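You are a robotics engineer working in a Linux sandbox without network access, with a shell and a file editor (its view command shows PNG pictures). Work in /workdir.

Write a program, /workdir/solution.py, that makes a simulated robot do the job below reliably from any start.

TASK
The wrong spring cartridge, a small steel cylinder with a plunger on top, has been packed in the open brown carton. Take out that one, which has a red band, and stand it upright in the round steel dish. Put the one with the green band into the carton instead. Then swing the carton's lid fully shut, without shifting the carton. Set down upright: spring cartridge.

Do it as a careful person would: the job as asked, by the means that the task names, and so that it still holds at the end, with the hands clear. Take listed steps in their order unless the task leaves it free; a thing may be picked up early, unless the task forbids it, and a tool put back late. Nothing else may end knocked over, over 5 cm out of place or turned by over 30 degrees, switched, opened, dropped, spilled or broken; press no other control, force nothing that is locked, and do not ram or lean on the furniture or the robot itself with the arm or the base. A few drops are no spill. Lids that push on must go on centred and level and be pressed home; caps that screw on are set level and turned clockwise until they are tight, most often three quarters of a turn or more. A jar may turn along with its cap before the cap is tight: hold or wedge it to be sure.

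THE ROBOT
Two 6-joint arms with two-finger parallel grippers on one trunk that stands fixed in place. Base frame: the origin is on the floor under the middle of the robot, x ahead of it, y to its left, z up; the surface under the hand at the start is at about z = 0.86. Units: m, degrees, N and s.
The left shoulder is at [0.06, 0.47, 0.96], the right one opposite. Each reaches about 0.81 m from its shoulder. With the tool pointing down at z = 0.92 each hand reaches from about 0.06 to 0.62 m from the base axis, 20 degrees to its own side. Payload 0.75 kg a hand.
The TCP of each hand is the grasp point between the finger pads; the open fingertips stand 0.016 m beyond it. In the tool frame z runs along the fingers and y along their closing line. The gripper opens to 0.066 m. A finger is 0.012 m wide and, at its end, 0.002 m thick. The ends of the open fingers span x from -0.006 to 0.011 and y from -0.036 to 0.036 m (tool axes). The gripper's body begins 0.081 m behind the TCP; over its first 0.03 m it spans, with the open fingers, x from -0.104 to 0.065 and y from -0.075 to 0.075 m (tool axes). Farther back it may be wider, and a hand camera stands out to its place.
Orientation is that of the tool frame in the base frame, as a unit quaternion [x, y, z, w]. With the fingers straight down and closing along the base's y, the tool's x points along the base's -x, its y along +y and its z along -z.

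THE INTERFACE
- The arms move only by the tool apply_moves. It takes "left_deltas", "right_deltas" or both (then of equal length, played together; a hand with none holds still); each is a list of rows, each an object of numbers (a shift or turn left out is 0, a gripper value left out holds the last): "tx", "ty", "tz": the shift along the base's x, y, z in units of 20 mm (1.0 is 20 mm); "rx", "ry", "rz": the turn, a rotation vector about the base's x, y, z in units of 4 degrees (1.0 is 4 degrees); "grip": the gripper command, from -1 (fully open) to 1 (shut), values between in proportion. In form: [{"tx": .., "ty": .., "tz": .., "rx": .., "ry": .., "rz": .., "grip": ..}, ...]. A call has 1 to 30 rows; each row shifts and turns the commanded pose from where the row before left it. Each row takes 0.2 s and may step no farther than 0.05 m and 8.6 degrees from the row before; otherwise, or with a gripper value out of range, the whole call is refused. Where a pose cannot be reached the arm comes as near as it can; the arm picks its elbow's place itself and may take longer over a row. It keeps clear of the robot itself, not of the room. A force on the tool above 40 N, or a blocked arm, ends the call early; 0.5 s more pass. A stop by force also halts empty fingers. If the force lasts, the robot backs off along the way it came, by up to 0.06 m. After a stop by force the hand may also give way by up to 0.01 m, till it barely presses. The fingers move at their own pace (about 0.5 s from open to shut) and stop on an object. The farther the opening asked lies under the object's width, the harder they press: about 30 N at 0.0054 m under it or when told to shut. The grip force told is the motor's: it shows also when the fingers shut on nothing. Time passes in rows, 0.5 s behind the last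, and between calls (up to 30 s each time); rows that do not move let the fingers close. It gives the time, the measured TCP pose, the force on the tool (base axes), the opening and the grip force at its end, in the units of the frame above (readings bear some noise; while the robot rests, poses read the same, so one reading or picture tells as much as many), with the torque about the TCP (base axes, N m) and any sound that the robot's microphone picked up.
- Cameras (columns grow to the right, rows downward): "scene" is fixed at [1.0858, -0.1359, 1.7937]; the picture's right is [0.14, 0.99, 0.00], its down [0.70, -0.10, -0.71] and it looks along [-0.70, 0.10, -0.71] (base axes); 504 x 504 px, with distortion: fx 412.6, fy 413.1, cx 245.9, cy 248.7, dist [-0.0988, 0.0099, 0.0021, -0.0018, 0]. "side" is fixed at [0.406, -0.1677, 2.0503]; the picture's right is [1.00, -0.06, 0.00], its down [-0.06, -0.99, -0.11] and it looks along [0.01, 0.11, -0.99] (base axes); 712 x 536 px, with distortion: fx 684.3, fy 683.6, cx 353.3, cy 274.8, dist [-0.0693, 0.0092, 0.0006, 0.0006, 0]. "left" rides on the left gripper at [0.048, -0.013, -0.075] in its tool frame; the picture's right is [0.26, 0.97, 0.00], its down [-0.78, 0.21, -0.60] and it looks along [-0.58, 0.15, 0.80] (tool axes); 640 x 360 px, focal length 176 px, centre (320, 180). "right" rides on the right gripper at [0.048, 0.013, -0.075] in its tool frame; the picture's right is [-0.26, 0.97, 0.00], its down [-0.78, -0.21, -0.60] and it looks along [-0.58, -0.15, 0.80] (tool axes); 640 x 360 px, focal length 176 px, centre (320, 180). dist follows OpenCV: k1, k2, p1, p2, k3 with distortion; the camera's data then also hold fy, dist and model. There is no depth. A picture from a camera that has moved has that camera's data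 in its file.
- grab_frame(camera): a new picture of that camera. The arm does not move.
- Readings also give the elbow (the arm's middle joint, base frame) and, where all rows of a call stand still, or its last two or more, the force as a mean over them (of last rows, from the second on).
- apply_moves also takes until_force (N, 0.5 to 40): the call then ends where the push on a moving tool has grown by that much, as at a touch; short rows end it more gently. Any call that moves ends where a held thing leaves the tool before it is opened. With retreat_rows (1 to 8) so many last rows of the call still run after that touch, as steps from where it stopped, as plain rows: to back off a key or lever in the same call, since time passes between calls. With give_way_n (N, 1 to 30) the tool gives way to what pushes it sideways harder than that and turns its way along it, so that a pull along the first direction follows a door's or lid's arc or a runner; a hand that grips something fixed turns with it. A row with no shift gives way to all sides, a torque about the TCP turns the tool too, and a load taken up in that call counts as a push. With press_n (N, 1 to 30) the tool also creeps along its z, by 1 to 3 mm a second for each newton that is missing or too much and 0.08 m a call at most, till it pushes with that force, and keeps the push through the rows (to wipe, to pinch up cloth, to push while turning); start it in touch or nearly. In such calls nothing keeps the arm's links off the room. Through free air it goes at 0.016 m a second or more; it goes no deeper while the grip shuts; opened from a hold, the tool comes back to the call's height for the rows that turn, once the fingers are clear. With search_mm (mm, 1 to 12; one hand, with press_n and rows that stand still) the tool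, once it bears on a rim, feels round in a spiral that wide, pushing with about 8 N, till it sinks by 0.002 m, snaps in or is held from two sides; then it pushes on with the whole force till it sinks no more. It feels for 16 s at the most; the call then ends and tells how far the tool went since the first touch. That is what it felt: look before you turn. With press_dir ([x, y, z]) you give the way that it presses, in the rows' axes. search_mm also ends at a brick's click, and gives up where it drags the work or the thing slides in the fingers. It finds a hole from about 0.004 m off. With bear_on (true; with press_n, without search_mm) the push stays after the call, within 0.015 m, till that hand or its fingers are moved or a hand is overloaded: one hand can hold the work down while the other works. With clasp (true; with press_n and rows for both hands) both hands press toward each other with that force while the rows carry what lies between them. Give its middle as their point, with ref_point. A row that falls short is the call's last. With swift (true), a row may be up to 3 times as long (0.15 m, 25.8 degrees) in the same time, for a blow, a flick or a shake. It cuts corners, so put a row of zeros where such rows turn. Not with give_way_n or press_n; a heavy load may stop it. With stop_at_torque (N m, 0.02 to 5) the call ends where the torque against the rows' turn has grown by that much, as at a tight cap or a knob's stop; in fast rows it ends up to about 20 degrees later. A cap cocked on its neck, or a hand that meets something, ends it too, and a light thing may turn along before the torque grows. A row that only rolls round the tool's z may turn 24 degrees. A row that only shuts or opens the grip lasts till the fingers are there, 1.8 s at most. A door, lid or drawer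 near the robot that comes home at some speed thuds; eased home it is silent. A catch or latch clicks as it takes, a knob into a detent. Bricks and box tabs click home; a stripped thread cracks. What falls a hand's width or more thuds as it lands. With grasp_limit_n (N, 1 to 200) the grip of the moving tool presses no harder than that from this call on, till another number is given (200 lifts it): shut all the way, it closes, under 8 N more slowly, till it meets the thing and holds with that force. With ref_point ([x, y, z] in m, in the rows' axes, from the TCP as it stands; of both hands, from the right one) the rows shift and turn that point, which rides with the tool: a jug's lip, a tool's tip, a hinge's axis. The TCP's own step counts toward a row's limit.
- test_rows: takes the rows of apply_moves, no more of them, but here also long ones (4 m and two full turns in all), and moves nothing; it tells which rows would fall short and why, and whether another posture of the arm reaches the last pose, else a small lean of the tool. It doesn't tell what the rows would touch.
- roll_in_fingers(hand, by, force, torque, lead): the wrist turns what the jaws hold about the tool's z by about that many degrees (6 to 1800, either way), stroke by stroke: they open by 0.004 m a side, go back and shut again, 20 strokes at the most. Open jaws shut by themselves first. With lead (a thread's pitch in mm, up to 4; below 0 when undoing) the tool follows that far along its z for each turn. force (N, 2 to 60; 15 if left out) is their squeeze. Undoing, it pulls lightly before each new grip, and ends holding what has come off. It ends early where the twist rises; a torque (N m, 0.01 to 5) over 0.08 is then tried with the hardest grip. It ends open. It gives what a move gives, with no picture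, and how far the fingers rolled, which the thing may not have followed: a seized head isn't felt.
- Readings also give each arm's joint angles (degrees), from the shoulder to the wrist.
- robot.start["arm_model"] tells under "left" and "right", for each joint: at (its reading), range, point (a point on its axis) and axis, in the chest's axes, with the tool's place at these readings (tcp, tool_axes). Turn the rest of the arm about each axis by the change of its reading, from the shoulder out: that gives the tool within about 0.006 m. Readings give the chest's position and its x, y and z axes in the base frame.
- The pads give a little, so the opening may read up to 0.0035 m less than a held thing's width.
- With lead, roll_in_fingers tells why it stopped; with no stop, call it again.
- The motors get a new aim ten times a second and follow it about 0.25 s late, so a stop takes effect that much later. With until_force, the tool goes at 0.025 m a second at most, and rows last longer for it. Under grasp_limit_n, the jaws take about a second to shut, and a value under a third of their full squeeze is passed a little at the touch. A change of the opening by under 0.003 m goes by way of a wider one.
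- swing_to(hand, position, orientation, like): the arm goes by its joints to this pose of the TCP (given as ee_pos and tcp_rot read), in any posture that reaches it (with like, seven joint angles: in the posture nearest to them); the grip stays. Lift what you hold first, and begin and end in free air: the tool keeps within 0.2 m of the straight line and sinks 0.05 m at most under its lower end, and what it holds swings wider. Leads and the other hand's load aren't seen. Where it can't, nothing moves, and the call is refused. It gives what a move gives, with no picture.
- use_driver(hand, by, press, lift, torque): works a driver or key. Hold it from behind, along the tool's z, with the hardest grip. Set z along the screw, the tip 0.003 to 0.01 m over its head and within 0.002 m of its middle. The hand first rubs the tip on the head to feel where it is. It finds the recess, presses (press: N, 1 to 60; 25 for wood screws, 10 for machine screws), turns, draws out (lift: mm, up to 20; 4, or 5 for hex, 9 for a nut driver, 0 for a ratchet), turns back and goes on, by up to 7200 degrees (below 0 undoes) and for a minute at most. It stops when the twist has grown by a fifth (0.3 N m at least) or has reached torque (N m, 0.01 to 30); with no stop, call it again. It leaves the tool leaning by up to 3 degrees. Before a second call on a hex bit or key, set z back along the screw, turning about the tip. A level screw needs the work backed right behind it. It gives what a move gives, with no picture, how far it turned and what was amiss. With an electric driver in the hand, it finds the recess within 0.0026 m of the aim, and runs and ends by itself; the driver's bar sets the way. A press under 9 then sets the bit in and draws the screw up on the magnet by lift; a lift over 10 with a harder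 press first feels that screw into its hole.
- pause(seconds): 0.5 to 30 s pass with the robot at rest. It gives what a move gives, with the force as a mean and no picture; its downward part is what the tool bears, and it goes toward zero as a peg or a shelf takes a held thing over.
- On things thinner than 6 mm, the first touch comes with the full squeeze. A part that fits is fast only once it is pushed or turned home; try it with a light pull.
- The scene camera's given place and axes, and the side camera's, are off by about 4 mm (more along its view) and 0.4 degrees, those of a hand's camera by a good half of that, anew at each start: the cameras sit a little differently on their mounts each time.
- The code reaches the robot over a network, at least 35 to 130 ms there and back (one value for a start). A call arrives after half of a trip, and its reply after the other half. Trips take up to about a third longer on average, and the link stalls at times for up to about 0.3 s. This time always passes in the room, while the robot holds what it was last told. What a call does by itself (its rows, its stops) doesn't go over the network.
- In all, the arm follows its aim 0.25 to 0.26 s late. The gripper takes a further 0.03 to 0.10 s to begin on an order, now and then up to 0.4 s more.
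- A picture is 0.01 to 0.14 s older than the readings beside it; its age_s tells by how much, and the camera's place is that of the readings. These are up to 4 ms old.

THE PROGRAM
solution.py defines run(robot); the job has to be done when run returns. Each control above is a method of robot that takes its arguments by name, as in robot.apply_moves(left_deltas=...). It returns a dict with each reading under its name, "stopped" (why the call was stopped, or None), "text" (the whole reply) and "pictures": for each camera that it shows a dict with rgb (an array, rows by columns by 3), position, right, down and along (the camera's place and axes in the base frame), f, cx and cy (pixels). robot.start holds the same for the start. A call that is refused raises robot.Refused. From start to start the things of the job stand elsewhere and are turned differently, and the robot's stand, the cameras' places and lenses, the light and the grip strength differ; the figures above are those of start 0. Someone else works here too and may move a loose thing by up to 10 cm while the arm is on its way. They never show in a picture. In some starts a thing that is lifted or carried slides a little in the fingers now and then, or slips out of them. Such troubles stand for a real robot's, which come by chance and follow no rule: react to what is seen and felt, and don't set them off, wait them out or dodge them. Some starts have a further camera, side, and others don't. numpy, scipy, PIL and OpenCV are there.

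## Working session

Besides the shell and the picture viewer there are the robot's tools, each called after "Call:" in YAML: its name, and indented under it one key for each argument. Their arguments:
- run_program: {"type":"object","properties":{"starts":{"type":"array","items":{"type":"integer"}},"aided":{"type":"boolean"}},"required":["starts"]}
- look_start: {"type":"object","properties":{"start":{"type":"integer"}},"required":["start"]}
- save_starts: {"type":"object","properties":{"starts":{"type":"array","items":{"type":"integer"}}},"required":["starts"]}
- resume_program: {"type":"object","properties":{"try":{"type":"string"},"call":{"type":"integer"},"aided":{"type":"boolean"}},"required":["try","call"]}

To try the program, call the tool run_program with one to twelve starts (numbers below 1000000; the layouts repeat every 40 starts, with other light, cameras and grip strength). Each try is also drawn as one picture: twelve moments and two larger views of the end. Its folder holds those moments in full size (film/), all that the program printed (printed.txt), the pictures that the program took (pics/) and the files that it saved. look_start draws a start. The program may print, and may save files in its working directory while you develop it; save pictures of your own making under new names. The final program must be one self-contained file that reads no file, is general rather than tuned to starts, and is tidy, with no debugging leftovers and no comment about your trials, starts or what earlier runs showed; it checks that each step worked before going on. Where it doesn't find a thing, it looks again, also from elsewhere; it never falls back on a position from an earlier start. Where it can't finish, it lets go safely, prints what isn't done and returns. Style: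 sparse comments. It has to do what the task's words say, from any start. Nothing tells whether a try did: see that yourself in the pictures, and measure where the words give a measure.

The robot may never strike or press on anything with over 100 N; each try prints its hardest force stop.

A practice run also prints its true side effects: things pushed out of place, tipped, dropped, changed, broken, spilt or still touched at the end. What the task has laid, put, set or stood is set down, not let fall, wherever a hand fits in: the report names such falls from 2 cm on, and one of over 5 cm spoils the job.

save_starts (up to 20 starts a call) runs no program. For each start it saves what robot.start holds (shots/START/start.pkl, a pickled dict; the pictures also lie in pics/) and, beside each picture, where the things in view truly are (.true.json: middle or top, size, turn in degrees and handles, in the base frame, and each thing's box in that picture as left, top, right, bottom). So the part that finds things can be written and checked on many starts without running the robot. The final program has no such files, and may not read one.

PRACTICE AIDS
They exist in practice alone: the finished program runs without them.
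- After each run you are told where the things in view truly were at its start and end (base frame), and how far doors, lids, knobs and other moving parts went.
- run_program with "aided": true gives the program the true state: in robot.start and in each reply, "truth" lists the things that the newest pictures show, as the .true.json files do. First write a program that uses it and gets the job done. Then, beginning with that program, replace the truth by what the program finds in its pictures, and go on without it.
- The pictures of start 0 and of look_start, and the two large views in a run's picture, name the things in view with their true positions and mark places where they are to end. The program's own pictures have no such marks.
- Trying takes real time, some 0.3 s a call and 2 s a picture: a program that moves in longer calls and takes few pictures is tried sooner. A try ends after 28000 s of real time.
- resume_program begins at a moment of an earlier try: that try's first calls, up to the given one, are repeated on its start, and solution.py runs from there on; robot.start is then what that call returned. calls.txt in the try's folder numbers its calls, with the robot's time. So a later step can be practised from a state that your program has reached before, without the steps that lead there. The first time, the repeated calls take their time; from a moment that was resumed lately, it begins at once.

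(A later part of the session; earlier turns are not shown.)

```bash
cd /workdir && cat src/e_job.py
```

```text
class Job:
    """The robot with what it knows of the carton, the dish and the cartridges."""

    def __init__(self, robot):
        self.robot = robot
        self.right, self.left = Arm(robot, 'right'), Arm(robot, 'left')
        self.cameras = [name for name in ('scene', 'side') if name in robot.start['pictures']]
        self.carton, self.dish = np.array([FAR, FAR, 0, 110]), np.array([FAR, FAR])
        # Among the shunned poses are those of grasps and placings that went wrong.
        self.views, self.bare, self.parts, self.shunned = [], [], {}, []
        # The arm at work, the cartridge being dealt with, and those lifted but not yet set down.
        self.arm, self.colour, self.lifted, self.last_aim = self.right, None, set(), None

    def bystanders(self):
        return [part.middle for colour, part in self.parts.items() if colour != self.colour]

    def vessel_at(self, point, margin=0.0):
        if np.linalg.norm(point[:2] - self.dish) < DISH_RADIUS:
            return 'dish'
        return 'carton' if (np.abs(carton_frame(point, self.carton)[:2]) - (HX, HY) < margin).all() else None

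    def resting_at(self, point, height=STANDING):
        point = np.r_[point[:2], TABLE]
        return point + (height + {'carton': CARD, 'dish': DISH_FLOOR, None: 0}[self.vessel_at(point)]) * UP

    # Moving

    def thread(self, arm, path):
        """Go from pose to pose, the more exactly the less room there is."""
        rooms = rate(arm, path, self, enough=2 * ROOM) if len(path) else []
        done, height = 0, arm.pose[2] + 0.001
        for i, room in enumerate(rooms):
            if i == len(path) - 1 or rooms[max(i - 1, 0):i + 2].min() < 1.5 * ROOM:
                if i > done:
                    arm.follow(path[done:i + 1])
                arm.reach(path[i], np.clip(0.35 * room, 0.003, 0.008))
                off = arm.position - path[i, :3]
                if max(np.hypot(*off[:2]), off[2]) > 0.008 and path[-1, 2] < height:
                    raise Setback('the hand is held up')
                done = i + 1

    def travel(self, arm, goal):
        """Rise clear of everything and go to the goal, the other arm being at home."""
        if arm is not self.arm:
            self.rest()
            self.arm = arm
        self.thread(arm, way_out(arm, arm.pose, self)[1:])
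        path = route(arm, goal, self)[1:]
        stretch, left = (np.linalg.norm(path[:, :2] - point[:2], axis=1) for point in (SHOULDER[arm.hand], goal))
        path[:, 2] += SAG * stretch ** 2 * np.minimum(left / 0.15, 1)
        arm.follow(path)
        arm.settle()
        if goal is not arm.home:
            arm.reach(goal, 0.006, 3)

    def rest(self):
        if not np.allclose(self.arm.pose, self.arm.home):
            self.travel(self.arm, self.arm.home)
        return True

    def viewpoint(self, arm, spot, slant=42, swerve=0, farther=0.0):
        """Rating and pose for a slanted look at the spot, which shows a band and avoids the glare from level steel."""
        anchor = SIGHT + farther * UP

        def cost(rows):
            rays = tool_axes(rows[:, 3:]) @ (anchor - CAMERA)
            eyes = carton_frame(spot - rays, self.carton)
            feet = [carton_frame(spot - depth * UP, self.carton) for depth in (0.012, 0.025, 0.04)]
            return (0.012 * sum(hidden_by_carton(foot, eyes, self.carton[3]) for foot in feet)
                    + 1.5e-4 * np.abs(np.degrees(np.arccos(-unit(rays)[:, 2])) - slant)
                    + np.abs(rows[:, 3:] - (bearing(arm.hand, spot) + swerve, 20, 0)) @ (3e-5, 2e-5, 1e-4))

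        return roomiest(arm, self, trials(arm, [spot], LEANS, TILTS), anchor, cost)

    # Looking

    def fixed_views(self):
        return [View(self.robot.grab_frame(camera=name)['pictures'][name]) for name in self.cameras]

    def overviews(self):
        """Sets of pictures of the bench: the last survey's, then new ones with the hand elsewhere each time."""
        yield self.views
        arm = self.right if self.arm.load is None else self.arm
        for x, y in ((0.3, -0.5), (0.42, -0.3), (0.3, -0.1), (0.5, -0.1)):
            rating, pose = self.viewpoint(arm, np.array([x, y, TABLE]), 10, farther=0.17)
            if rating > 0:
                self.travel(arm, pose)
                yield self.fixed_views()
                yield [arm.look()]

    def survey(self):
        """Find the carton, the dish and the bare places afresh, as anything may have been moved."""
        if self.arm.load is None:
            self.rest()
        self.views = self.fixed_views()
        carton_fit = dish_fit = 0.4
        for views in self.overviews():
            if carton_fit < 0.6:
                carton_fit, self.carton = max((carton_fit, self.carton), find_carton(views), key=first)
            if dish_fit < 0.6:
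                dish_fit, self.dish = max((dish_fit, self.dish), find_dish(views), key=first)
            if min(carton_fit, dish_fit) >= 0.6:
                break
        if min(carton_fit, dish_fit) == 0.4:
            raise Failed("the carton or the dish can't be found")
        if self.arm.load is None:
            self.bare = bare_spots(self.views, self)

    def sight_vessel(self, arm, view, point, wide):
        """Correct the hand's pose and the vessel's place by the edges of the vessel at this point. False if unseen."""
        vessel = self.vessel_at(point, 0.06 * wide)
        spread = np.array(WIDE if wide else NARROW)
        if vessel == 'carton':
            edges, place = carton_edges(view, self.carton), self.carton
        elif vessel == 'dish':
            points, directions = dish_edges(90)
            edges, place = (points + np.r_[self.dish, TABLE], directions), self.dish
            spread[3:] *= (0.3, 0.3, 0.01)
        else:
            return False
        if self.vessel_at(point) is None:
            # From beside it, the carton shows too little to tell more than its own place.
            spread[2:] *= 0.01
        shift, twist, fit = fit_hand(view, edges, spread)
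        if fit < 0.5 or np.linalg.norm(shift) > 0.028 or Rotation.from_matrix(twist @ arm.twist).magnitude() > 0.24:
            return False
        arm.correct(view, shift, twist)
        place[:2] -= shift[:2]
        return True

    def sight_part(self, view, middle, axes, within, least):
        """The cartridge that rests near this place, or None. Its colour is None where the band doesn't show."""
        middle, axis, fit, redness = fit_cartridge(view, middle, axes, within)
        if fit < least or not view.sees(middle[None])[0]:
            return None
        upright = axis[2] > 0.7
        # From afar the floor tells its distance best, from close by its size does.
        ray = middle - view.position
        doubt = (0.15 * np.linalg.norm(ray) * ray[2]) ** 2
        too_low = self.resting_at(middle, STANDING if upright else LYING)[2] - middle[2]
        return SimpleNamespace(middle=middle + ray * too_low / ray[2] * doubt / (doubt + 0.003 ** 2), fit=fit,
                               upright=upright, axis=UP if upright else unit(unit(axis * (1, 1, 0)) - 0.09 * UP),
                               colour='red' if redness > 0.06 else 'green' if redness < -0.06 else None)

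    def guesses(self):
        """Where the cartridge was, what looks like one from afar, and once over the bench, place after place."""
        corners = self.carton[:2] + grid((-0.08, 0.08), (-0.045, 0.045)) @ turn('z', self.carton[2])[:2, :2].T
        sweep = map(self.resting_at, [*corners, *grid((0.27, 0.43), np.arange(self.carton[1] + 0.03, -0.6, -0.15))])
        if self.colour in self.parts:
            yield self.parts[self.colour].middle
        elif self.colour == 'red':
            yield self.resting_at(self.carton)
        for views in self.overviews():
            yield from likely_spots(views, self)
            yield from map(self.resting_at, (self.dish, self.carton))
            yield from sweep

    def inspect(self, guess, swerve, farther):
        """What may be cartridges round this place, going by a look from nearby, best fit first."""
        for arm in (self.right, self.left):
            rating, pose = self.viewpoint(arm, guess, swerve=swerve, farther=farther)
            if rating > 0:
                break
        else:
            return []
        self.travel(arm, pose)
        view = arm.look()
        self.sight_vessel(arm, view, guess, True)
        spots = [guess] + likely_spots([view], self, guess)
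        if np.linalg.norm(guess[:2] - self.dish) < 0.1:
            spots += list(ring_points(0.035, 0, 7)[0][:, :2] + self.dish)
        found = []
        for spot in spots:
            part = self.sight_part(view, self.resting_at(spot), RESTING, 0.02, 0.29)
            if part is not None and part.colour == self.colour and part.fit > 0.5:
                return [part]
            found += [part] * (part is not None)
        return sorted(found, key=lambda part: -part.fit)

    def locate(self, colour):
        """Inspect the likely places in turn, and anything doubtful from other sides, till the cartridge is seen."""
        self.colour, tried = colour, []
        for guess in self.guesses():
            visits = sum(np.linalg.norm(guess - place) < 0.03 for place in tried)
            tried.append(guess)
            for swerve, farther in ((0, 0), (-70, -0.06), (70, -0.06), (120, -0.03))[visits:] if visits < 3 else []:
                seen = self.inspect(guess, swerve, farther)
                self.parts.update({part.colour: part for part in seen[::-1] if part.colour and part.fit > 0.4})
                seen = [part for part in seen
                        if all(np.linalg.norm(part.middle - other) > 0.02 for other in self.bystanders())]
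                if not seen:
                    break
                if seen[0].fit > 0.4 and seen[0].colour == colour or seen[0].fit > 0.5:
                    self.parts[colour] = seen[0]
                    return seen[0]
                guess = seen[0].middle
        raise Failed(f"the {colour} cartridge can't be found")

    # Picking and placing

    def targets(self, aim):
        """Where the cartridge's middle may go, and a cost of trial poses there."""
        place, height = aim
        if place == 'bench':
            return np.array(self.bare) + height * UP, lambda rows: 0.03 * np.abs(farthest_shoulder(rows[:, :3]) - 0.5)
        centre = self.resting_at(self.carton if place == 'carton' else self.dish, height)
        spots = centre + grid((-0.02, 0, 0.02), (-0.02, 0, 0.02), [0])

        def cost(rows):
            off = np.linalg.norm(rows[:, :3] - centre, axis=1)
            return 0.2 * off + np.maximum(off - 0.025, 0)
        return spots, cost

    def drop_pose(self, arm, aim):
        spots, place_cost = self.targets(aim)
        held = stance(arm.load.axis)
        lean = held - 95 * np.sign(held) if aim[1] == LYING else held

        def cost(rows):
            total = place_cost(rows) + SLANT_COST * np.abs(rows[:, 4] - lean)
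            if aim[1] == LYING:
                regrasp = np.c_[rows[:, :4], np.full(len(rows), -46 * np.sign(held)), rows[:, 5]]
                total += 0.5 * np.minimum(ROOM - rate(arm, anchored(regrasp, arm.load.middle), self), 0.04)
            return total

        rows = trials(arm, spots, np.clip(lean + np.array([-8, 0, 8]), -50, 50))
        play = 0.005 * (aim[0] != 'bench')
        return roomiest(arm, self, rows, arm.load.middle, cost, (play, play, 0, 5, 2, 0))

    def shortfall(self, arm, aim, hold):
        """How much room will be lacking at the aim, as a function of the stance in which the cartridge is held."""
        if aim == LAY:
            return lambda stances: 0
        spots, cost = self.targets(aim)
        rows = trials(arm, spots)
        rooms = rate(arm, anchored(rows, PINCH) + (0, 0, hold, 0, 0, 0), self) - cost(rows)
        lack = ROOM - rooms.reshape(-1, len(LEANS)).max(0)
        return lambda stances: (lack + SLANT_COST * np.abs(stances[:, None] - LEANS)).min(1)

    def grasp_pose(self, arm, part, hold, shortfall, any_way, opening):
        """Rating and pose for a grasp. With any_way, the fingers may shut aslant or lengthwise to get into a corner."""
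        tilts = np.arange(-48, 49, 12) if any_way and part.upright else (-24, *TILTS, 24)
        skew_costs = (0, 0.004, 0.013, 0.02, 0.016) if any_way else (0, 0.004, 0.013, 0.1, 0.2)

        def cost(rows):
            axes = tool_axes(rows[:, 3:])
            held = part.axis @ axes
            skew = np.degrees(np.arcsin(np.abs(held[:, 1])))
            spot = part.middle + (hold + 0.004 * held[:, 1:2] ** 2) * part.axis
            off = np.abs(np.einsum('ij,ijk->ik', rows[:, :3] - spot, axes))
            sideways = np.maximum(off[:, 1] - 0.007 * (1 - held[:, 1] ** 2), 0)
            return (shortfall(stance(held)) + np.interp(skew, (0, 14, 26, 55, 90), skew_costs)
                    + off @ (3, 0.6, 3) + 2 * sideways + np.abs(rows[:, 4:]) @ (4e-5, 6e-5))

        rows = trials(arm, [part.middle + hold * UP], LEANS, tilts)
        anchor = PINCH - 0.004 * UP * (not part.upright)
        return roomiest(arm, self, rows, anchor, cost, (0.002, 0.002, 0, 5, 2, 3), opening)

    def choose(self, part, vessel):
        """The arm, its grasp planner, its opening and the directest aim that leave room enough, or None."""
        detours = [STAND] if part.upright else [STAND, LAY]
        aims = [(vessel, STANDING)] + detours * bool(self.bare)
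        ways = [(aim, False) for aim in aims] + [(aims[-1], True)]
        options = []
        for (aim, any_way), hold in itertools.product(ways, HOLDS[:1 + part.upright]):
            opening = AGAPE if any_way and not part.upright else OPEN
            doubt = 0.004 * (hold > 0) + 0.002 * any_way + 0.035 * (aim == detours[-1] == self.last_aim)
            for arm in (self.right, self.left):
                plan = partial(self.grasp_pose, arm, part, hold, self.shortfall(arm, aim, hold), any_way, opening)
                options.append((plan()[0] - doubt, arm, plan, opening, aim))
                if options[-1][0] > 0.007:
                    break
            if max(options, key=first)[0] > -0.002:
                break
        rating, *choice = max(options, key=first)
        return choice if rating > -0.05 else None

    def lower(self, arm, plan, sight, lowest):
        """Bring the hand down toward the planned pose in stages, shifting its way by what each look shows.

        sight gives a landmark and the point of the tool frame that is to keep to it. Returns the pose as shifted.
        """
        self.travel(arm, way_out(arm, plan(), self)[-1])
        target = sight(arm.look(), TOP)
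        path = way_out(arm, plan(), self)
        self.shunned.append(path[0].copy())
        self.travel(arm, path[-1])
        level, axes, change = len(path), tool_axes(path[0, 3:]), np.zeros(3)
        for stop in (6, 3, lowest, lowest, lowest):
            self.thread(arm, path[stop:max(level, stop + 1)][::-1])
            seen = sight(arm.look(), stop)
            last, change = change, (seen[0] - target[0]) - axes @ (seen[1] - target[1])
            # What gives way as the hand follows it is being pushed.
            if level == 0 and change @ last > max(0.5 * last @ last, 0.003 ** 2):
                break
            level, target = stop, seen
            path[:, :3] += change
            if np.linalg.norm(change) > 0.015 + max(rate(arm, path[:level + 1], self).min(), 0):
                raise Setback('things are not where they were seen')
            if stop == lowest and (lowest or np.linalg.norm(arm.position - path[0, :3]) < 0.0025):
                break
            if stop == lowest:
                arm.reach(path[0], 0.002)
        return path[0]

    def pick(self, part, arm, plan, opening, aim):
        within = 0.03

        def sight(view, level):
            nonlocal within
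            self.sight_vessel(arm, view, part.middle, level == TOP)
            seen = self.sight_part(view, part.middle, [part.axis], within, 0.32)
            if seen is None and level <= 3:
                raise Setback('the cartridge is out of sight')
            if seen is not None and seen.colour not in (self.colour, None):
                self.parts[seen.colour] = seen
                raise Setback('this is the other cartridge')
            if seen is not None:
                # Where it seems to float or to be sunk, the hand is lower or higher than was thought.
                part.middle, part.axis = self.resting_at(seen.middle, STANDING if seen.upright else LYING), seen.axis
                arm.shift, within = arm.shift + part.middle - seen.middle, 0.014
            return part.middle, PINCH

        # Over a lying cartridge the fingers are lined up a little higher, so that they don't drag on the floor.
        hover = np.array([0, 0, 0 if part.upright else 0.006, 0, 0, 0])
        arm.grip(opening)
        pose = self.lower(arm, lambda: plan()[1] + hover, sight, 0)
        if not part.upright:
            arm.sink(pose[2] - hover[2])
        # Squeezed hard lengthwise, the plunger would be pressed in and its head would bite into the pad.
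        arm.grip(0, 10 if opening == AGAPE else 200)
        if not 0.009 < arm.gap < opening - 0.015:
            arm.grip(opening)
            raise Setback('the fingers missed the cartridge')
        arm.load = SimpleNamespace(middle=(part.middle - arm.position) @ arm.axes * (1, 0, 1),
                                   axis=unit(part.axis @ arm.axes * (1, 0, 1)), aim=aim)
        self.last_aim = None
        self.lifted.add(self.colour)
        self.shunned.pop()

    def sight_load(self, arm, view):
        """Update how the cartridge sits in the fingers, in which it may have slid, even till they hold its head."""
        load = arm.load
        if arm.gap < 0.017:
            load.middle = PINCH - 0.004 * UP - np.mean(SHAPE[3][1:]) * load.axis
            return
        best = 0.4
        for slide in (0, 0.008, 0.016):
            guess = arm.position + arm.axes @ load.middle - slide * UP
            middle, axis, fit, _ = fit_cartridge(view, guess, [arm.axes @ load.axis], 0.006, 0.003)
            middle, axis = (middle - arm.position) @ arm.axes, axis @ arm.axes
            if fit > best and middle[2] - SHAPE[1][2] * abs(axis[2]) < TIP[2] + 0.003:
                best, seen = fit + 0.03, (middle, unit(axis * (1, 0, 1)))
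            if best > 0.6:
                break
        if best > 0.4:
            load.middle, load.axis = seen

    def put(self, aim):
        """Set the held cartridge down at the aim or, where there is no room for that, wherever there is."""
        arm, options = self.arm, []
        for aim in [aim] + [STAND, LAY] * bool(self.bare) + [LAY_INSIDE]:
            options.append((self.drop_pose(arm, aim)[0] - 0.012 * (aim == LAY_INSIDE), aim))
            if options[-1][0] > -0.003:
                break
        rating, aim = max(options, key=first)
        if rating < -0.05:
            raise Failed('there is no place to set the cartridge down')
        place = aim[0]

        def sight(view, level):
            landmark = self.targets(aim)[0].mean(0)
            if place != 'bench':
                seen = any(self.sight_vessel(arm, view, landmark, wide) for wide in sorted({level == TOP, level > 1}))
                # From higher up, a hand that leans far doesn't have the dish in view.
                if not seen and 1 < level <= (TOP if place == 'carton' else 3):
                    raise Setback(f'the {place} is not where it was')
            self.sight_load(arm, view)
            return self.targets(aim)[0].mean(0), arm.load.middle

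        try:
            pose = self.lower(arm, lambda: self.drop_pose(arm, aim)[1], sight, 1)
            arm.reach(pose + (0, 0, 0.01, 0, 0, 0), 0.006, 1)
            if not arm.touch_down(pose[2]):
                raise Setback('the cartridge found no floor')
        finally:
            self.parts[self.colour].middle = self.resting_at(arm.position)
        self.last_aim, self.shunned = aim, []
        arm.release()
        self.lifted.discard(self.colour)

    def deliver(self, colour, vessel):
        """Bring the cartridge nearer to standing in the vessel. True once it is seen there, and was set down."""
        self.survey()
        if self.arm.load is None:
            if 'green' not in self.parts:
                self.locate('green')
            part = self.locate(colour)
            there = part.upright and self.vessel_at(part.middle) == vessel
            choice = None if there and colour not in self.lifted else self.choose(part, vessel)
            if choice is None and not there:
                raise Failed(f"no hand can get at the {colour} cartridge")
            if choice is None:
                return True
            self.pick(part, *choice)
        self.put(self.arm.load.aim)
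        return False

    def let_go(self):
        if self.arm.load is not None:
            self.put(STAND if self.bare else ('dish', STANDING))
        return True

    # The lid

    def on_lid(self, x, along, angle):
        return lid_point(x, along, angle, CARD) @ turn('z', self.carton[2]).T + (*self.carton[:2], TABLE)

    def swing_lid(self):
        """Push the lid over from behind with the left fingertips, till it is nearly shut."""
        arm = self.left
        arm.grip(0)
        angles = np.linspace(self.carton[3] + 15, 14, 24)
        # A lid that lies far back is lifted near its edge, with the hand square to it.
        along, yaw, lean = (np.interp(angles, (14, 70, 111, 125, 145), values) for values in
                            ((0.1, 0.135, 0.135, 0.135, 0.15), (63, 63, 63, 63, 92), (46, 46, 46, 60, 55)))
        path = anchored(np.c_[self.on_lid(-0.06, along, angles), self.carton[2] - yaw, lean, 0 * lean], TIP)
        outward = unit(self.on_lid(0, LID, self.carton[3]) - self.on_lid(0, 0, self.carton[3]))
        self.travel(arm, path[0] + np.r_[0.063 * outward, 0, 0, 0])
        self.thread(arm, path[:1])
        arm.follow(path, step=0.008)
        self.carton[3] = 4
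        arm.follow([path[-1] + (0, 0.03, 0.08, 0, 0, 0)])

    def press_lid(self):
        """Press the lid's front edge home with the right fingertips. True if it was felt to stop."""
        arm = self.right
        arm.grip(0)
        rows = trials(arm, [self.on_lid(-0.02, LID - 0.015, 0) + 0.04 * UP])
        pose = roomiest(arm, self, rows, TIP, lambda rows: 2e-4 * np.abs(rows[:, 4]))[1]
        self.travel(arm, pose)
        home = arm.touch_down(pose[2] - 0.038, 3, 0.0004)
        arm.reach(pose, 0.01)
        return home

    def sight_lid(self):
        """Take the lid's angle from afar if it stands open, else from a look at the carton's front."""
        arm = self.right
        pose = roomiest(arm, self, trials(arm, [self.on_lid(-0.03, LID, 0)]), SIGHT - 0.04 * UP,
                        lambda rows: np.abs(rows[:, 3:5] - (75, 40)) @ (1e-4, 4e-4))[1]
        self.travel(arm, pose)
        fit, self.carton[3] = open_lid(self.fixed_views()[:1], self.carton)
        if fit < 0.58:
            view = arm.look()
            fits = {lid: fit_hand(view, carton_edges(view, (*self.carton[:3], lid)), WIDE)[2] for lid in (0, 3, 7, 12)}
            self.carton[3] = max(fits, key=fits.get)
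            if not self.sight_vessel(arm, view, self.resting_at(self.carton), True):
                raise Setback('the carton looks otherwise than it should')

    def shut_lid(self):
        """Bring the lid nearer to shut. True once it is felt and seen to be."""
        if self.carton[3] > 15:
            self.survey()
            self.swing_lid()
            self.sight_lid()
        if self.carton[3] > 15:
            return False
        home = self.press_lid()
        self.sight_lid()
        return home and self.carton[3] == 0


def persist(step, tries):
    """Repeat a step till it reports that it is done. False if it can't be."""
    for _ in range(tries):
        try:
            if step():
                return True
        except Setback as setback:
            print(f'Trying again: {setback}.')
        except Failed as failure:
            print(f'Giving up: {failure}.')
            break
    return False


def run(robot):
    job = Job(robot)
    steps = [('stand the red cartridge in the dish', lambda: job.deliver('red', 'dish'), 30),
             ('stand the green cartridge in the carton', lambda: job.deliver('green', 'carton'), 30),
             ('check that the red one still stands in the dish', lambda: job.deliver('red', 'dish'), 8),
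             ('shut the lid', job.shut_lid, 4)]
    while steps and persist(*steps[0][1:]):
        steps.pop(0)
    persist(job.let_go, 3)
    persist(job.rest, 3)
    print('Not done: ' + '; '.join(step[0] for step in steps) + '.' if steps else 'Done.')
```

```bash
cd /workdir && cat rp.py t_674.py chk.py ed.py
```

```text
# offline replay helpers for an undebugged try
import sys,json,cv2,glob,pickle,numpy as np
import solution as S
from scipy.spatial.transform import Rotation as R
from types import SimpleNamespace as NS
mm=lambda v:np.round(np.array(v)*1000).astype(int)
def load(f):
    d=json.load(open(f.replace('.png','.json'))); d['rgb']=cv2.imread(f)[...,::-1]; return d
st=pickle.load(open(sorted(glob.glob('shots/*/start.pkl'))[0],'rb'))
MOUNT={}
for h in ('left','right'):
    A=R.from_quat(st[h+'_tcp_rot']).as_matrix(); p=st['pictures'][h]
    MOUNT[h]=((np.array(p['position'])-st[h+'_ee_pos'])@A, np.array([p['right'],p['down'],p['along']])@A)
def reading(pic,h,gap):
    C=np.array([pic['right'],pic['down'],pic['along']]); A=R.from_matrix(C.T@MOUNT[h][1])
    return {h+'_ee_pos':np.array(pic['position'])-A.apply(MOUNT[h][0]),h+'_tcp_rot':A.as_quat(),h+'_finger_gap':gap,h+'_wrist_force':[0,0,0]}
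def job_for(D):
    pics={f.split('_')[-1][:-4]:load(f) for f in glob.glob(D+'/pics/000_*.png')}
    start={'pictures':pics}
    for h in ('left','right'): start.update(reading(pics[h],h,0.066))
    job=S.Job(NS(start=start))
    job.views=[S.View(pics[c]) for c in job.cameras]
    job.carton=S.find_carton(job.views)[1]; job.dish=S.find_dish(job.views)[1]
    return job
def look(job,D,n,h='right',gap=0.046):
    pic=load(f'{D}/pics/{n:03d}_{h}.png'); arm=getattr(job,h); arm.read(reading(pic,h,gap))
    return S.View(pic,arm)
def inspect(job,D,n,guess,colour,h='right'):
    job.colour=colour; arm=getattr(job,h)
    job.travel=lambda *a:None; job.viewpoint=lambda *a,**k:(1,None)
    arm.look=lambda:look(job,D,n,h)
    return job.inspect(np.array(guess),0,0)
def show(seen): return ' | '.join(f"{mm(p.middle)} {'up' if p.upright else 'lie'} {p.colour} {p.fit:.2f}" for p in seen)
from rp import *
D='runs/054_start674'; job=job_for(D)
red,green=[0.469,-0.254,0.890],[0.448,-0.059,0.879]
print(job.carton, [mm(s) for s in S.likely_spots([S.View(load(D+'/pics/454_scene.png')),S.View(load(D+'/pics/455_side.png'))],job)])
for n in (433,466,498,531):
  v=look(job,D,n); job.right.rebase(); g=job.right.position+job.right.axes@S.SIGHT; print(mm(g))
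  print(n,show(inspect(job,D,n,job.resting_at(g),'red')))
import cv2,glob,sys,numpy as np
cols=[]
only=sys.argv[2:]
for d in sorted(glob.glob(f'/workdir/runs/{int(sys.argv[1]):03d}_*')):
    if only and d[-3:] not in only: continue
    fs=sorted(glob.glob(d+'/pics/*.png'),key=lambda f:int(f.split('/')[-1].split('_')[0]))
    hand=[f for f in fs if f.endswith(('right.png','left.png'))]
    ims=[cv2.imread(f)[20:150,255:385] for f in hand[:-2][::-1][:8]]
    brown=[np.mean(i[...,2].astype(int)-i[...,0])>35 for i in ims]
    k=brown.index(True,1) if True in brown[1:] else 1
    col=[cv2.resize(((im/255)**0.7*255).astype(np.uint8),(240,240),interpolation=cv2.INTER_CUBIC) for im in (ims[k],ims[0])]
    cv2.putText(col[0],d[-3:],(5,22),0,0.8,(0,0,255),2);cols.append(np.vstack(col))
n=min(5,len(cols))
while len(cols)%n: cols.append(0*cols[0])
cv2.imwrite('/workdir/v/a.png',np.vstack([np.hstack(cols[i:i+n]) for i in range(0,len(cols),n)]))
def sub(f,a,b,n=1):
    f='/workdir/src/'+f
    s=open(f).read();assert a in s,(f,a);open(f,'w').write(s.replace(a,b) if n==0 else s.replace(a,b,n))
def swap(f,a,b,new):
    f='/workdir/src/'+f
    s=open(f).read();i=s.index(a);j=s.index(b,i+1) if b else len(s);open(f,'w').write(s[:i]+new+s[j:])
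```

```bash
cd /workdir && cat src/a_base.py src/b_see.py src/b3_cart.py
```

```text
"""Swap the spring cartridge in the carton for the right one, then shut the lid.

A pose is (x, y, z, yaw, lean, tilt) of the TCP; the carton is (x, y, yaw, lid angle). Units: m and degrees.
"""
import itertools
import re
from functools import partial
from types import SimpleNamespace

import cv2
import numpy as np
from scipy.spatial.transform import Rotation

TABLE, FAR = 0.86, 9.0
UP = np.array([0.0, 0.0, 1.0])

# Carton: half length, half width, height, card thickness, lid length. The hinge is on its +y side.
HX, HY, HIGH, CARD, LID = 0.119, 0.0825, 0.112, 0.003, 0.166
DISH_RADIUS, DISH_HIGH, DISH_INNER, DISH_FLOOR = 0.075, 0.042, 0.063, 0.014
# Cartridge: the height of its middle, standing and lying; from there, its band, and (radius, from, to) of its
# hexagonal foot, its body, and the plunger's stem and head.
STANDING, LYING, BODY, BAND = 0.016, 0.012, 0.011, (0.001, 0.006)
SHAPE = ((0.013, -STANDING, -0.009), (BODY, -0.009, 0.011), (0.0036, 0.011, 0.0215), (0.0065, 0.0215, 0.024))
RESTING = [UP] + [np.array([0.996 * np.cos(a), 0.996 * np.sin(a), -0.09]) for a in np.radians(range(0, 360, 15))]

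SHOULDER = {'left': np.array([0.06, 0.47, 0.96]), 'right': np.array([0.06, -0.47, 0.96])}
UPPER_ARM, FOREARM, WRIST = 0.3058, 0.3, 0.2
# The fingers' openings: the widest, the usual one, and one that takes a cartridge lengthwise.
MAX_GAP, OPEN, AGAPE = 0.066, 0.046, 0.057
# Tool frame: where a held cartridge's middle belongs, the fingertips, the camera, a place in its clear view.
PINCH, TIP, CAMERA, SIGHT = np.array([[0.0025, 0, 0.013], [0.0025, 0, 0.016], [0.048, 0, -0.075], [0.005, 0, 0.17]])
# An aim tells where a cartridge is to be set down, and how high its middle then rests. These are for detours.
STAND, LAY, LAY_INSIDE = ('bench', STANDING), ('bench', LYING), ('carton', LYING)
# A cartridge is held by its body or, where room is short, this much higher by the plunger's head.
HOLDS = (0.0, 0.017)
# Poses are rated by the room round the hand, up to ROOM, less costs, as for each degree that a cartridge is set askew.
# What is lacking to TIGHT counts thrice.
ROOM, TIGHT, SLANT_COST = 0.02, 0.004, 6e-4
# The way down to a cartridge or its place has about so many levels, this far apart.
TOP, LEVEL = 9, 0.015
# How far off a hand may be (shifts and turns) at a first look and at a later one; its sag per reach squared.
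WIDE, NARROW, SAG = (0.012, 0.012, 0.004, 3, 3, 3), (0.003, 0.003, 0.002, 1, 1, 1), 0.075
LEANS, TILTS = np.arange(-48, 49, 4), (-12, -6, 0, 6, 12)


class Setback(Exception):
    """A step went wrong and is worth another try."""


class Failed(Exception):
    """The job can't be finished."""


def first(entry):
    return entry[0]


def unit(v):
    return v / np.maximum(np.linalg.norm(v, axis=-1, keepdims=True), 1e-9)


def turn(axis, degrees):
    return Rotation.from_euler(axis, degrees, degrees=True).as_matrix()


def tool_axes(angles):
    """All zero is fingers down. Lean swings their tips out toward the heading yaw, tilt swings them sideways."""
    return turn('ZYX', np.asarray(angles) * (1, -1, 1)) * (-1, 1, -1)


def grid(*ranges):
    return np.stack(np.meshgrid(*ranges, indexing='ij'), -1).reshape(-1, len(ranges))


class View:
    """A picture with its camera. Given the arm that carries the camera, the fingers are left out."""

    def __init__(self, picture, arm=None):
        self.rgb = np.asarray(picture['rgb'])[..., :3].astype(np.float32) / 255
        self.position = np.array(picture['position'], float)
        self.axes = np.array([picture['right'], picture['down'], picture['along']], float)
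        self.focal = np.array([picture['f'], picture.get('fy') or picture['f']])
        self.centre = np.array([picture['cx'], picture['cy']])
        self.dist = picture.get('dist')
        self.free = np.ones(self.rgb.shape[:2], np.float32)
        self.redness, self.fields = self.tones(0.5)[..., 1].copy(), {}
        if arm is not None:
            self.tcp = arm.position - arm.shift
            self.move(arm.shift, arm.twist)
            self.position += arm.axes @ arm.mount
            for piece in finger_pieces(arm.gap):
                outline = self.pixels(piece @ arm.axes.T + arm.position)
                cv2.fillConvexPoly(self.free, cv2.convexHull(outline.round().astype(np.int32)), 0)
            self.free = cv2.erode(self.free, np.ones((9, 9)))

    def move(self, shift, twist):
        """Shift the camera, and turn it about the TCP."""
        self.position = self.tcp + shift + twist @ (self.position - self.tcp)
        self.tcp, self.axes = self.tcp + shift, self.axes @ twist.T

    def pixels(self, points):
        local = ((points - self.position).reshape(-1, 3) @ self.axes.T).reshape(np.shape(points))
        flat = local[..., :2] / np.maximum(local[..., 2:], 1e-3)
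        if self.dist is not None:
            k1, k2, p1, p2, k3 = self.dist
            x, y = flat[..., 0], flat[..., 1]
            r2 = np.minimum(x * x + y * y, 2)
            gain = 1 + r2 * (k1 + r2 * (k2 + r2 * k3))
            flat = np.stack([x * gain + 2 * p1 * x * y + p2 * (r2 + 2 * x * x),
                             y * gain + 2 * p2 * x * y + p1 * (r2 + 2 * y * y)], -1)
        return flat * self.focal + self.centre

    def sample(self, image, pixels):
        flat = np.clip(pixels, -50, 5000).astype(np.float32).reshape(-1, pixels.shape[-2], 2)
        values = np.concatenate([cv2.remap(image, flat[i:i + 30000], None, cv2.INTER_LINEAR)
                                 for i in range(0, len(flat), 30000)])
        return values.reshape(pixels.shape[:-1] + image.shape[2:])

    def tones(self, blur=0.6):
        """Log brightness, red against green, and yellow against blue."""
        r, g, b = cv2.split(np.log(cv2.GaussianBlur(self.rgb, (0, 0), blur) + 0.12))
        return cv2.merge([(r + g + b) / 3, r - g, (r + g) / 2 - b])

    def field(self, blur):
        """Edge strength, saturating toward 1, as a vector at twice the edge's angle."""
        if blur not in self.fields:
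            tones = self.tones() * np.float32([1, 2.5, 2])
            gx, gy = (cv2.Scharr(tones, cv2.CV_32F, *order, scale=1 / 32) for order in ((1, 0), (0, 1)))
            xx, yy, xy = (gx * gx).sum(-1), (gy * gy).sum(-1), (gx * gy).sum(-1)
            size = np.sqrt(xx + yy) + 1e-6
            scale = cv2.erode(self.free, np.ones((5, 5))) / (size * (size + 0.06))
            field = cv2.merge([(yy - xx) * scale, -2 * xy * scale])
            self.fields[blur] = cv2.GaussianBlur(field, (0, 0), blur) * (1 + blur / 2) if blur else field
        return self.fields[blur]

    def match(self, points, directions, blur):
        """How well the picture's edges run through the points along the directions (-1 to 1 each)."""
        pixels = self.pixels(points)
        dx, dy = np.moveaxis(unit(self.pixels(points + 0.001 * directions) - pixels), -1, 0)
        field = self.sample(self.field(blur), pixels)
        return field[..., 0] * (dx * dx - dy * dy) + field[..., 1] * 2 * dx * dy

    def sees(self, points):
        return self.sample(self.free, self.pixels(points).reshape(1, -1, 2)).reshape(np.shape(points)[:-1]) > 0.99


def finger_pieces(gap):
    """Corners of convex pieces that cover the fingers in the hand camera's picture (tool frame)."""
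    rings = ((-75, -2, 18, 26), (-53, -14, 27, 25), (-47, -12, 27, 25), (-33, -9, 18, 20), (15, -3, 9, 2))
    return [np.array([(x, side * (gap * 500 + y), z) for z, low, high, thick in pair
                      for x in (low, high) for y in (0.5, thick + 1)]) / 1000
            for side in (-1, 1) for pair in zip(rings, rings[1:])]


def climb(score, start, spread, rounds=10, count=160):
    """Maximise score (of a batch of parameter rows) by sampling round the best rows, again and again."""
    random = np.random.default_rng(0)
    mean = best = np.array(start, float)
    shape = np.diag(np.array(spread, float))
    for _ in range(rounds):
        trials = mean + random.standard_normal((count, len(shape))) @ shape
        trials[0] = best
        scores = score(trials)
        elite = trials[np.argsort(-scores)[:count // 8]]
        shape = (elite - mean) / np.sqrt(len(elite))
        best, mean = elite[0], elite.mean(0)
    return best, float(scores.max())


def line_points(corners, spacing):
    """Points and directions along a chain of corners."""
    points, directions = [], []
    for a, b in zip(np.array(corners[:-1], float), np.array(corners[1:], float)):
        count = max(2, round(np.linalg.norm(b - a) / spacing))
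        points.append(a + np.outer((np.arange(count) + 0.5) / count, b - a))
        directions.append(np.tile(unit(b - a), (count, 1)))
    return np.vstack(points), np.vstack(directions)


def ring_points(radius, height, count):
    angles = np.arange(count) * 2 * np.pi / count
    cos, sin = np.cos(angles), np.sin(angles)
    return np.c_[radius * cos, radius * sin, np.full(count, height)], np.c_[-sin, cos, 0 * cos]


def joined(parts):
    return tuple(np.vstack(column) for column in zip(*parts))


def across(axis):
    """Two unit vectors square to the axis and to each other."""
    side = unit(np.cross(axis, (0.31, 0.95, 0.02)))
    return side, np.cross(axis, side)


def blob_scores(view, middles):
    """How much each place looks like a small steel thing alone on wood or card, or at the bench's near edge."""
    tones, warm = view.tones(0.8), np.float32([0, 0.5, 1])
    one, other = across(unit(middles - view.position))

    def disc(radius, count):
        offsets = ring_points(radius, 0, count)[0]
        return middles[:, None] + offsets[:, :1] * one[:, None] + offsets[:, 1:2] * other[:, None]

    def at(points, image=tones):
        return view.sample(image, view.pixels(points))

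    def against(around):
        ground = np.median(around, 1, keepdims=True)
        cooler = np.quantile(around @ warm, 0.25, axis=1) - (inside @ warm).mean(1)
        stands_out = np.minimum(np.abs(inside - ground)[..., 0], 0.4).mean(1)
        return cooler + 0.3 * stands_out - 0.6 * np.quantile(np.abs(around - ground)[..., 0], 0.65, axis=1)

    def unlike(a, b):
        return np.abs((a - b) @ warm) + 0.3 * np.minimum(np.abs(a - b)[..., 0], 0.6)

    inner, outer = disc(0.007, 6), disc(0.026, 12)
    inside, left, right = (at(inner + (0, y, 0)) for y in (0, 0.026, -0.026))
    # At the edge it has wood on one side only, and shows as a break in the edge's line.
    inland = ring_points(0.035, -STANDING, 12)[0][np.arange(-2, 3)]
    breaks = (np.minimum(unlike(inside, left), unlike(inside, right)) - unlike(left, right)).mean(1)
    at_edge = np.minimum(against(at(middles[:, None] + inland)), breaks)
    seen = at(inner, view.free).min(1) * (at(outer, view.free).mean(1) > 0.6)
    return seen * np.maximum(against(at(outer)), at_edge)


def hidden_from(view, points, carton):
    return hidden_by_carton(carton_frame(points, carton), carton_frame(view.position, carton), carton[3])


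def bench_grid(world, step):
    """Points over the stretch of bench before and beside the carton."""
    return grid(np.arange(0.17, 0.62, step), np.arange(-0.62, world.carton[1] + 0.15, step), [TABLE])


def as_map(points, values):
    return values.reshape(len(np.unique(points[:, 0])), -1)


def likely_spots(views, world, near=None):
    """Middles of what may be cartridges on the bench or in the carton, likeliest first."""
    if near is None:
        middles = bench_grid(world, 0.004) + STANDING * UP
    else:
        middles = grid(*[centre + np.arange(-0.14, 0.14, 0.003) for centre in near[:2]], [TABLE + STANDING])
    total = np.zeros(len(middles))
    for view in views:
        scores = in_batches(lambda rows: blob_scores(view, rows), middles, 10000)
        scores = as_map(middles, np.float32(np.maximum(scores, 0) * ~hidden_from(view, middles, world.carton)))
        slack = cv2.dilate(scores, np.ones((5, 5))) if len(views) > 1 else scores
        total += (0.7 * slack + 0.3 * scores).ravel() / len(views)
    x, y, _ = np.abs(carton_frame(middles, world.carton)).T
    total[np.abs(np.maximum(x - HX, y - HY)) < 0.008] = 0
    total[np.linalg.norm(middles[:, :2] - world.dish, axis=1) < DISH_RADIUS] = 0
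    return [middles[i] for i in peaks(middles, total, 4, 0.03) if total[i] > 0.06]


def bare_spots(views, world):
    """Places on the bench with nothing but wood round them, the barest first."""
    points = bench_grid(world, 0.005)
    from_dish = np.linalg.norm(points[:, :2] - world.dish, axis=1) - DISH_RADIUS
    bare = np.zeros(len(points), bool)
    for view in views:
        tones = view.sample(view.tones(), view.pixels(points[:, None]))[:, 0]
        seen = ~hidden_from(view, points, world.carton) & (from_dish > 0)
        wood = np.median(tones[seen & (from_dish < 0.06)], 0)
        bare |= seen & (np.abs(tones - wood) < (0.4, 0.07, 0.11)).all(1)
    bare &= (np.abs(carton_frame(points, world.carton))[:, :2] > (HX, HY)).any(1)
    room = 0.005 * cv2.distanceTransform(np.pad(as_map(points, np.uint8(bare)), 1), cv2.DIST_L2, 5)[1:-1, 1:-1].ravel()
    return [points[i] for i in peaks(points, room, 24, 0.045) if room[i] > min(0.04, 0.8 * room.max())]


def cartridge_edges(eye):
    """The edges of a cartridge that an eye at this place (in its own frame) sees."""
    (foot, bottom, foot_top), (_, _, top), _, (head, _, head_top) = SHAPE
    corners = ring_points(foot / np.cos(np.pi / 6), 0, 6)[0]
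    side = unit(np.cross(UP, eye))
    points, directions = joined(
        [ring_points(head, head_top, 18)] + [ring_points(BODY, z, 28) for z in (top, *BAND)]
        + [line_points(np.vstack([corners, corners[:1]]) + z * UP, 0.003) for z in (bottom, foot_top)]
        + [line_points([corner + bottom * UP, corner + foot_top * UP], 0.003) for corner in corners]
        + [line_points([s * r * side + z * UP for z in ends], 0.002) for r, *ends in SHAPE[1:3] for s in (-1, 1)])
    toward = unit(eye - points)
    rays = points[:, None] + np.arange(0.002, 0.05, 0.001)[:, None] * toward[:, None]
    radius, height = np.hypot(rays[..., 0], rays[..., 1]), rays[..., 2]
    hidden = np.any([(radius < r - 3e-4) & (height > low) & (height < high) for r, low, high in SHAPE], (0, 2))
    keep = ~hidden & (np.abs((toward * directions).sum(1)) < 0.8)
    return points[keep], directions[keep]


def band_arcs(eye):
    """Arcs below, on and above the band that face an eye at this place (in the cartridge's frame)."""
    angles = np.arctan2(eye[1], eye[0]) + np.radians(np.arange(-48, 49, 16))
    return np.array([(BODY * np.cos(a), BODY * np.sin(a), z) for z in (-0.006, np.mean(BAND), 0.012) for a in angles])


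def band_redness(view, arcs):
    """How much redder (or, below zero, greener) the band is than the steel on both sides, for each set of arcs."""
    below, band, above = view.sample(view.redness, view.pixels(arcs)).reshape(len(arcs), 3, -1).mean(2).T
    return np.median([band - below, band - above, 0 * band], 0)


def fit_cartridge(view, middle, axes, within, depth=0.006):
    """Middle, axis, fit and band redness of the cartridge near this place whose axis is near one of those given."""
    sight = unit(middle - view.position)
    shifts = np.array([*across(sight), sight])

    def pose(base, rows):
        """Middles, and frames with the axes as rows, for shifts, tilts and a spin."""
        leaning = Rotation.from_rotvec(rows[:, 3:5] @ base[:2], degrees=True).as_matrix()
        frames = leaning @ base.T @ turn('z', rows[:, 5:]).reshape(-1, 3, 3)
        return (middle + rows[:, :3] @ shifts)[:, None], frames.transpose(0, 2, 1)

    def scorer(base, guess, blur):
        ((centre,),), (frame,) = pose(base, guess[None])
        eye = frame @ (view.position - centre)
        (points, directions), arcs = cartridge_edges(eye), band_arcs(eye)
        count = max(view.sees(points @ frame + centre).sum(), 0.7 * len(points))

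        def score(rows):
            centres, frames = pose(base, rows)
            edges = view.match(points @ frames + centres, directions @ frames, blur).sum(1) / count
            band = 0.15 * np.tanh(np.abs(band_redness(view, arcs @ frames + centres)) / 0.2)
            return edges + band - 0.004 * ((rows[:, 2:5] / (depth, 5, 5)) ** 2).sum(1)
        return score

    pixel = np.linalg.norm(middle - view.position) / view.focal[0]
    steps = np.arange(-within, within + 1e-6, 1.3 * pixel)
    rows = grid(steps, steps, [0], [0], [0], [0])
    starts = []
    for axis in axes:
        base = np.array([*across(axis), axis])
        scores = in_batches(scorer(base, np.zeros(6), 1.0), rows)
        starts += [(scores[i], base, rows[i]) for i in peaks(rows, scores, 3, 0.004)]
    fits = []
    for (_, base, row), spin in itertools.product(starts[:1] + sorted(starts[1:], key=first)[-3:], (-20, 0, 20)):
        row = row + (0, 0, 0, 0, 0, spin)
        row, fit = climb(scorer(base, row, 0.8), row, (pixel, pixel, depth * 0.7, 3.5, 3.5, 7), 7, 96)
        fits.append((fit, base, row))
    _, base, row = max(fits, key=first)
    row, fit = climb(scorer(base, row, 0), row, (pixel / 2, pixel / 2, 0.002, 2, 2, 4), 10, 128)
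    ((centre,),), (frame,) = pose(base, row[None])
    arcs = band_arcs(frame @ (view.position - centre)) @ frame + centre
    return centre, frame[2], fit, band_redness(view, arcs[None])[0]
```

```bash
cd /workdir && python chk.py 54 && python t_674.py; cat runs/054_start674/printed.txt
```

```text
[ 4.50444407e-01 -5.27457914e-02 -3.58897045e-03  1.08000000e+02] [array([450, -64, 876]), array([418, -64, 876]), array([ 598, -312,  876]), array([354,  12, 876])]
[419 -65 873]
433 [457 -71 881] up None 0.61 | [483 -59 874] lie None 0.58 | [482 -59 875] lie None 0.55 | [457 -70 880] up None 0.55
[422 -72 878]
466 [459 -72 880] up None 0.56 | [485 -60 875] lie None 0.55 | [457 -75 880] up None 0.35
[422 -69 882]
498 [485 -58 874] lie None 0.58 | [482 -58 875] lie None 0.56 | [458 -70 880] up green 0.55 | [452 -72 882] up None 0.34
[421 -72 876]
531 [486 -57 874] lie None 0.58 | [459 -70 880] up None 0.55 | [484 -58 875] lie None 0.54 | [452 -75 881] up None 0.34
Trying again: the cartridge slipped out of the fingers.
Trying again: the cartridge is out of sight.
Trying again: the cartridge is out of sight.
Trying again: the cartridge is out of sight.
Trying again: the cartridge is out of sight.
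Trying again: the cartridge is out of sight.
Trying again: the cartridge is out of sight.
Trying again: the cartridge is out of sight.
Trying again: the cartridge is out of sight.
Trying again: the cartridge is out of sight.
Trying again: the cartridge is out of sight.
Not done: check that the red one still stands in the dish; shut the lid.
```

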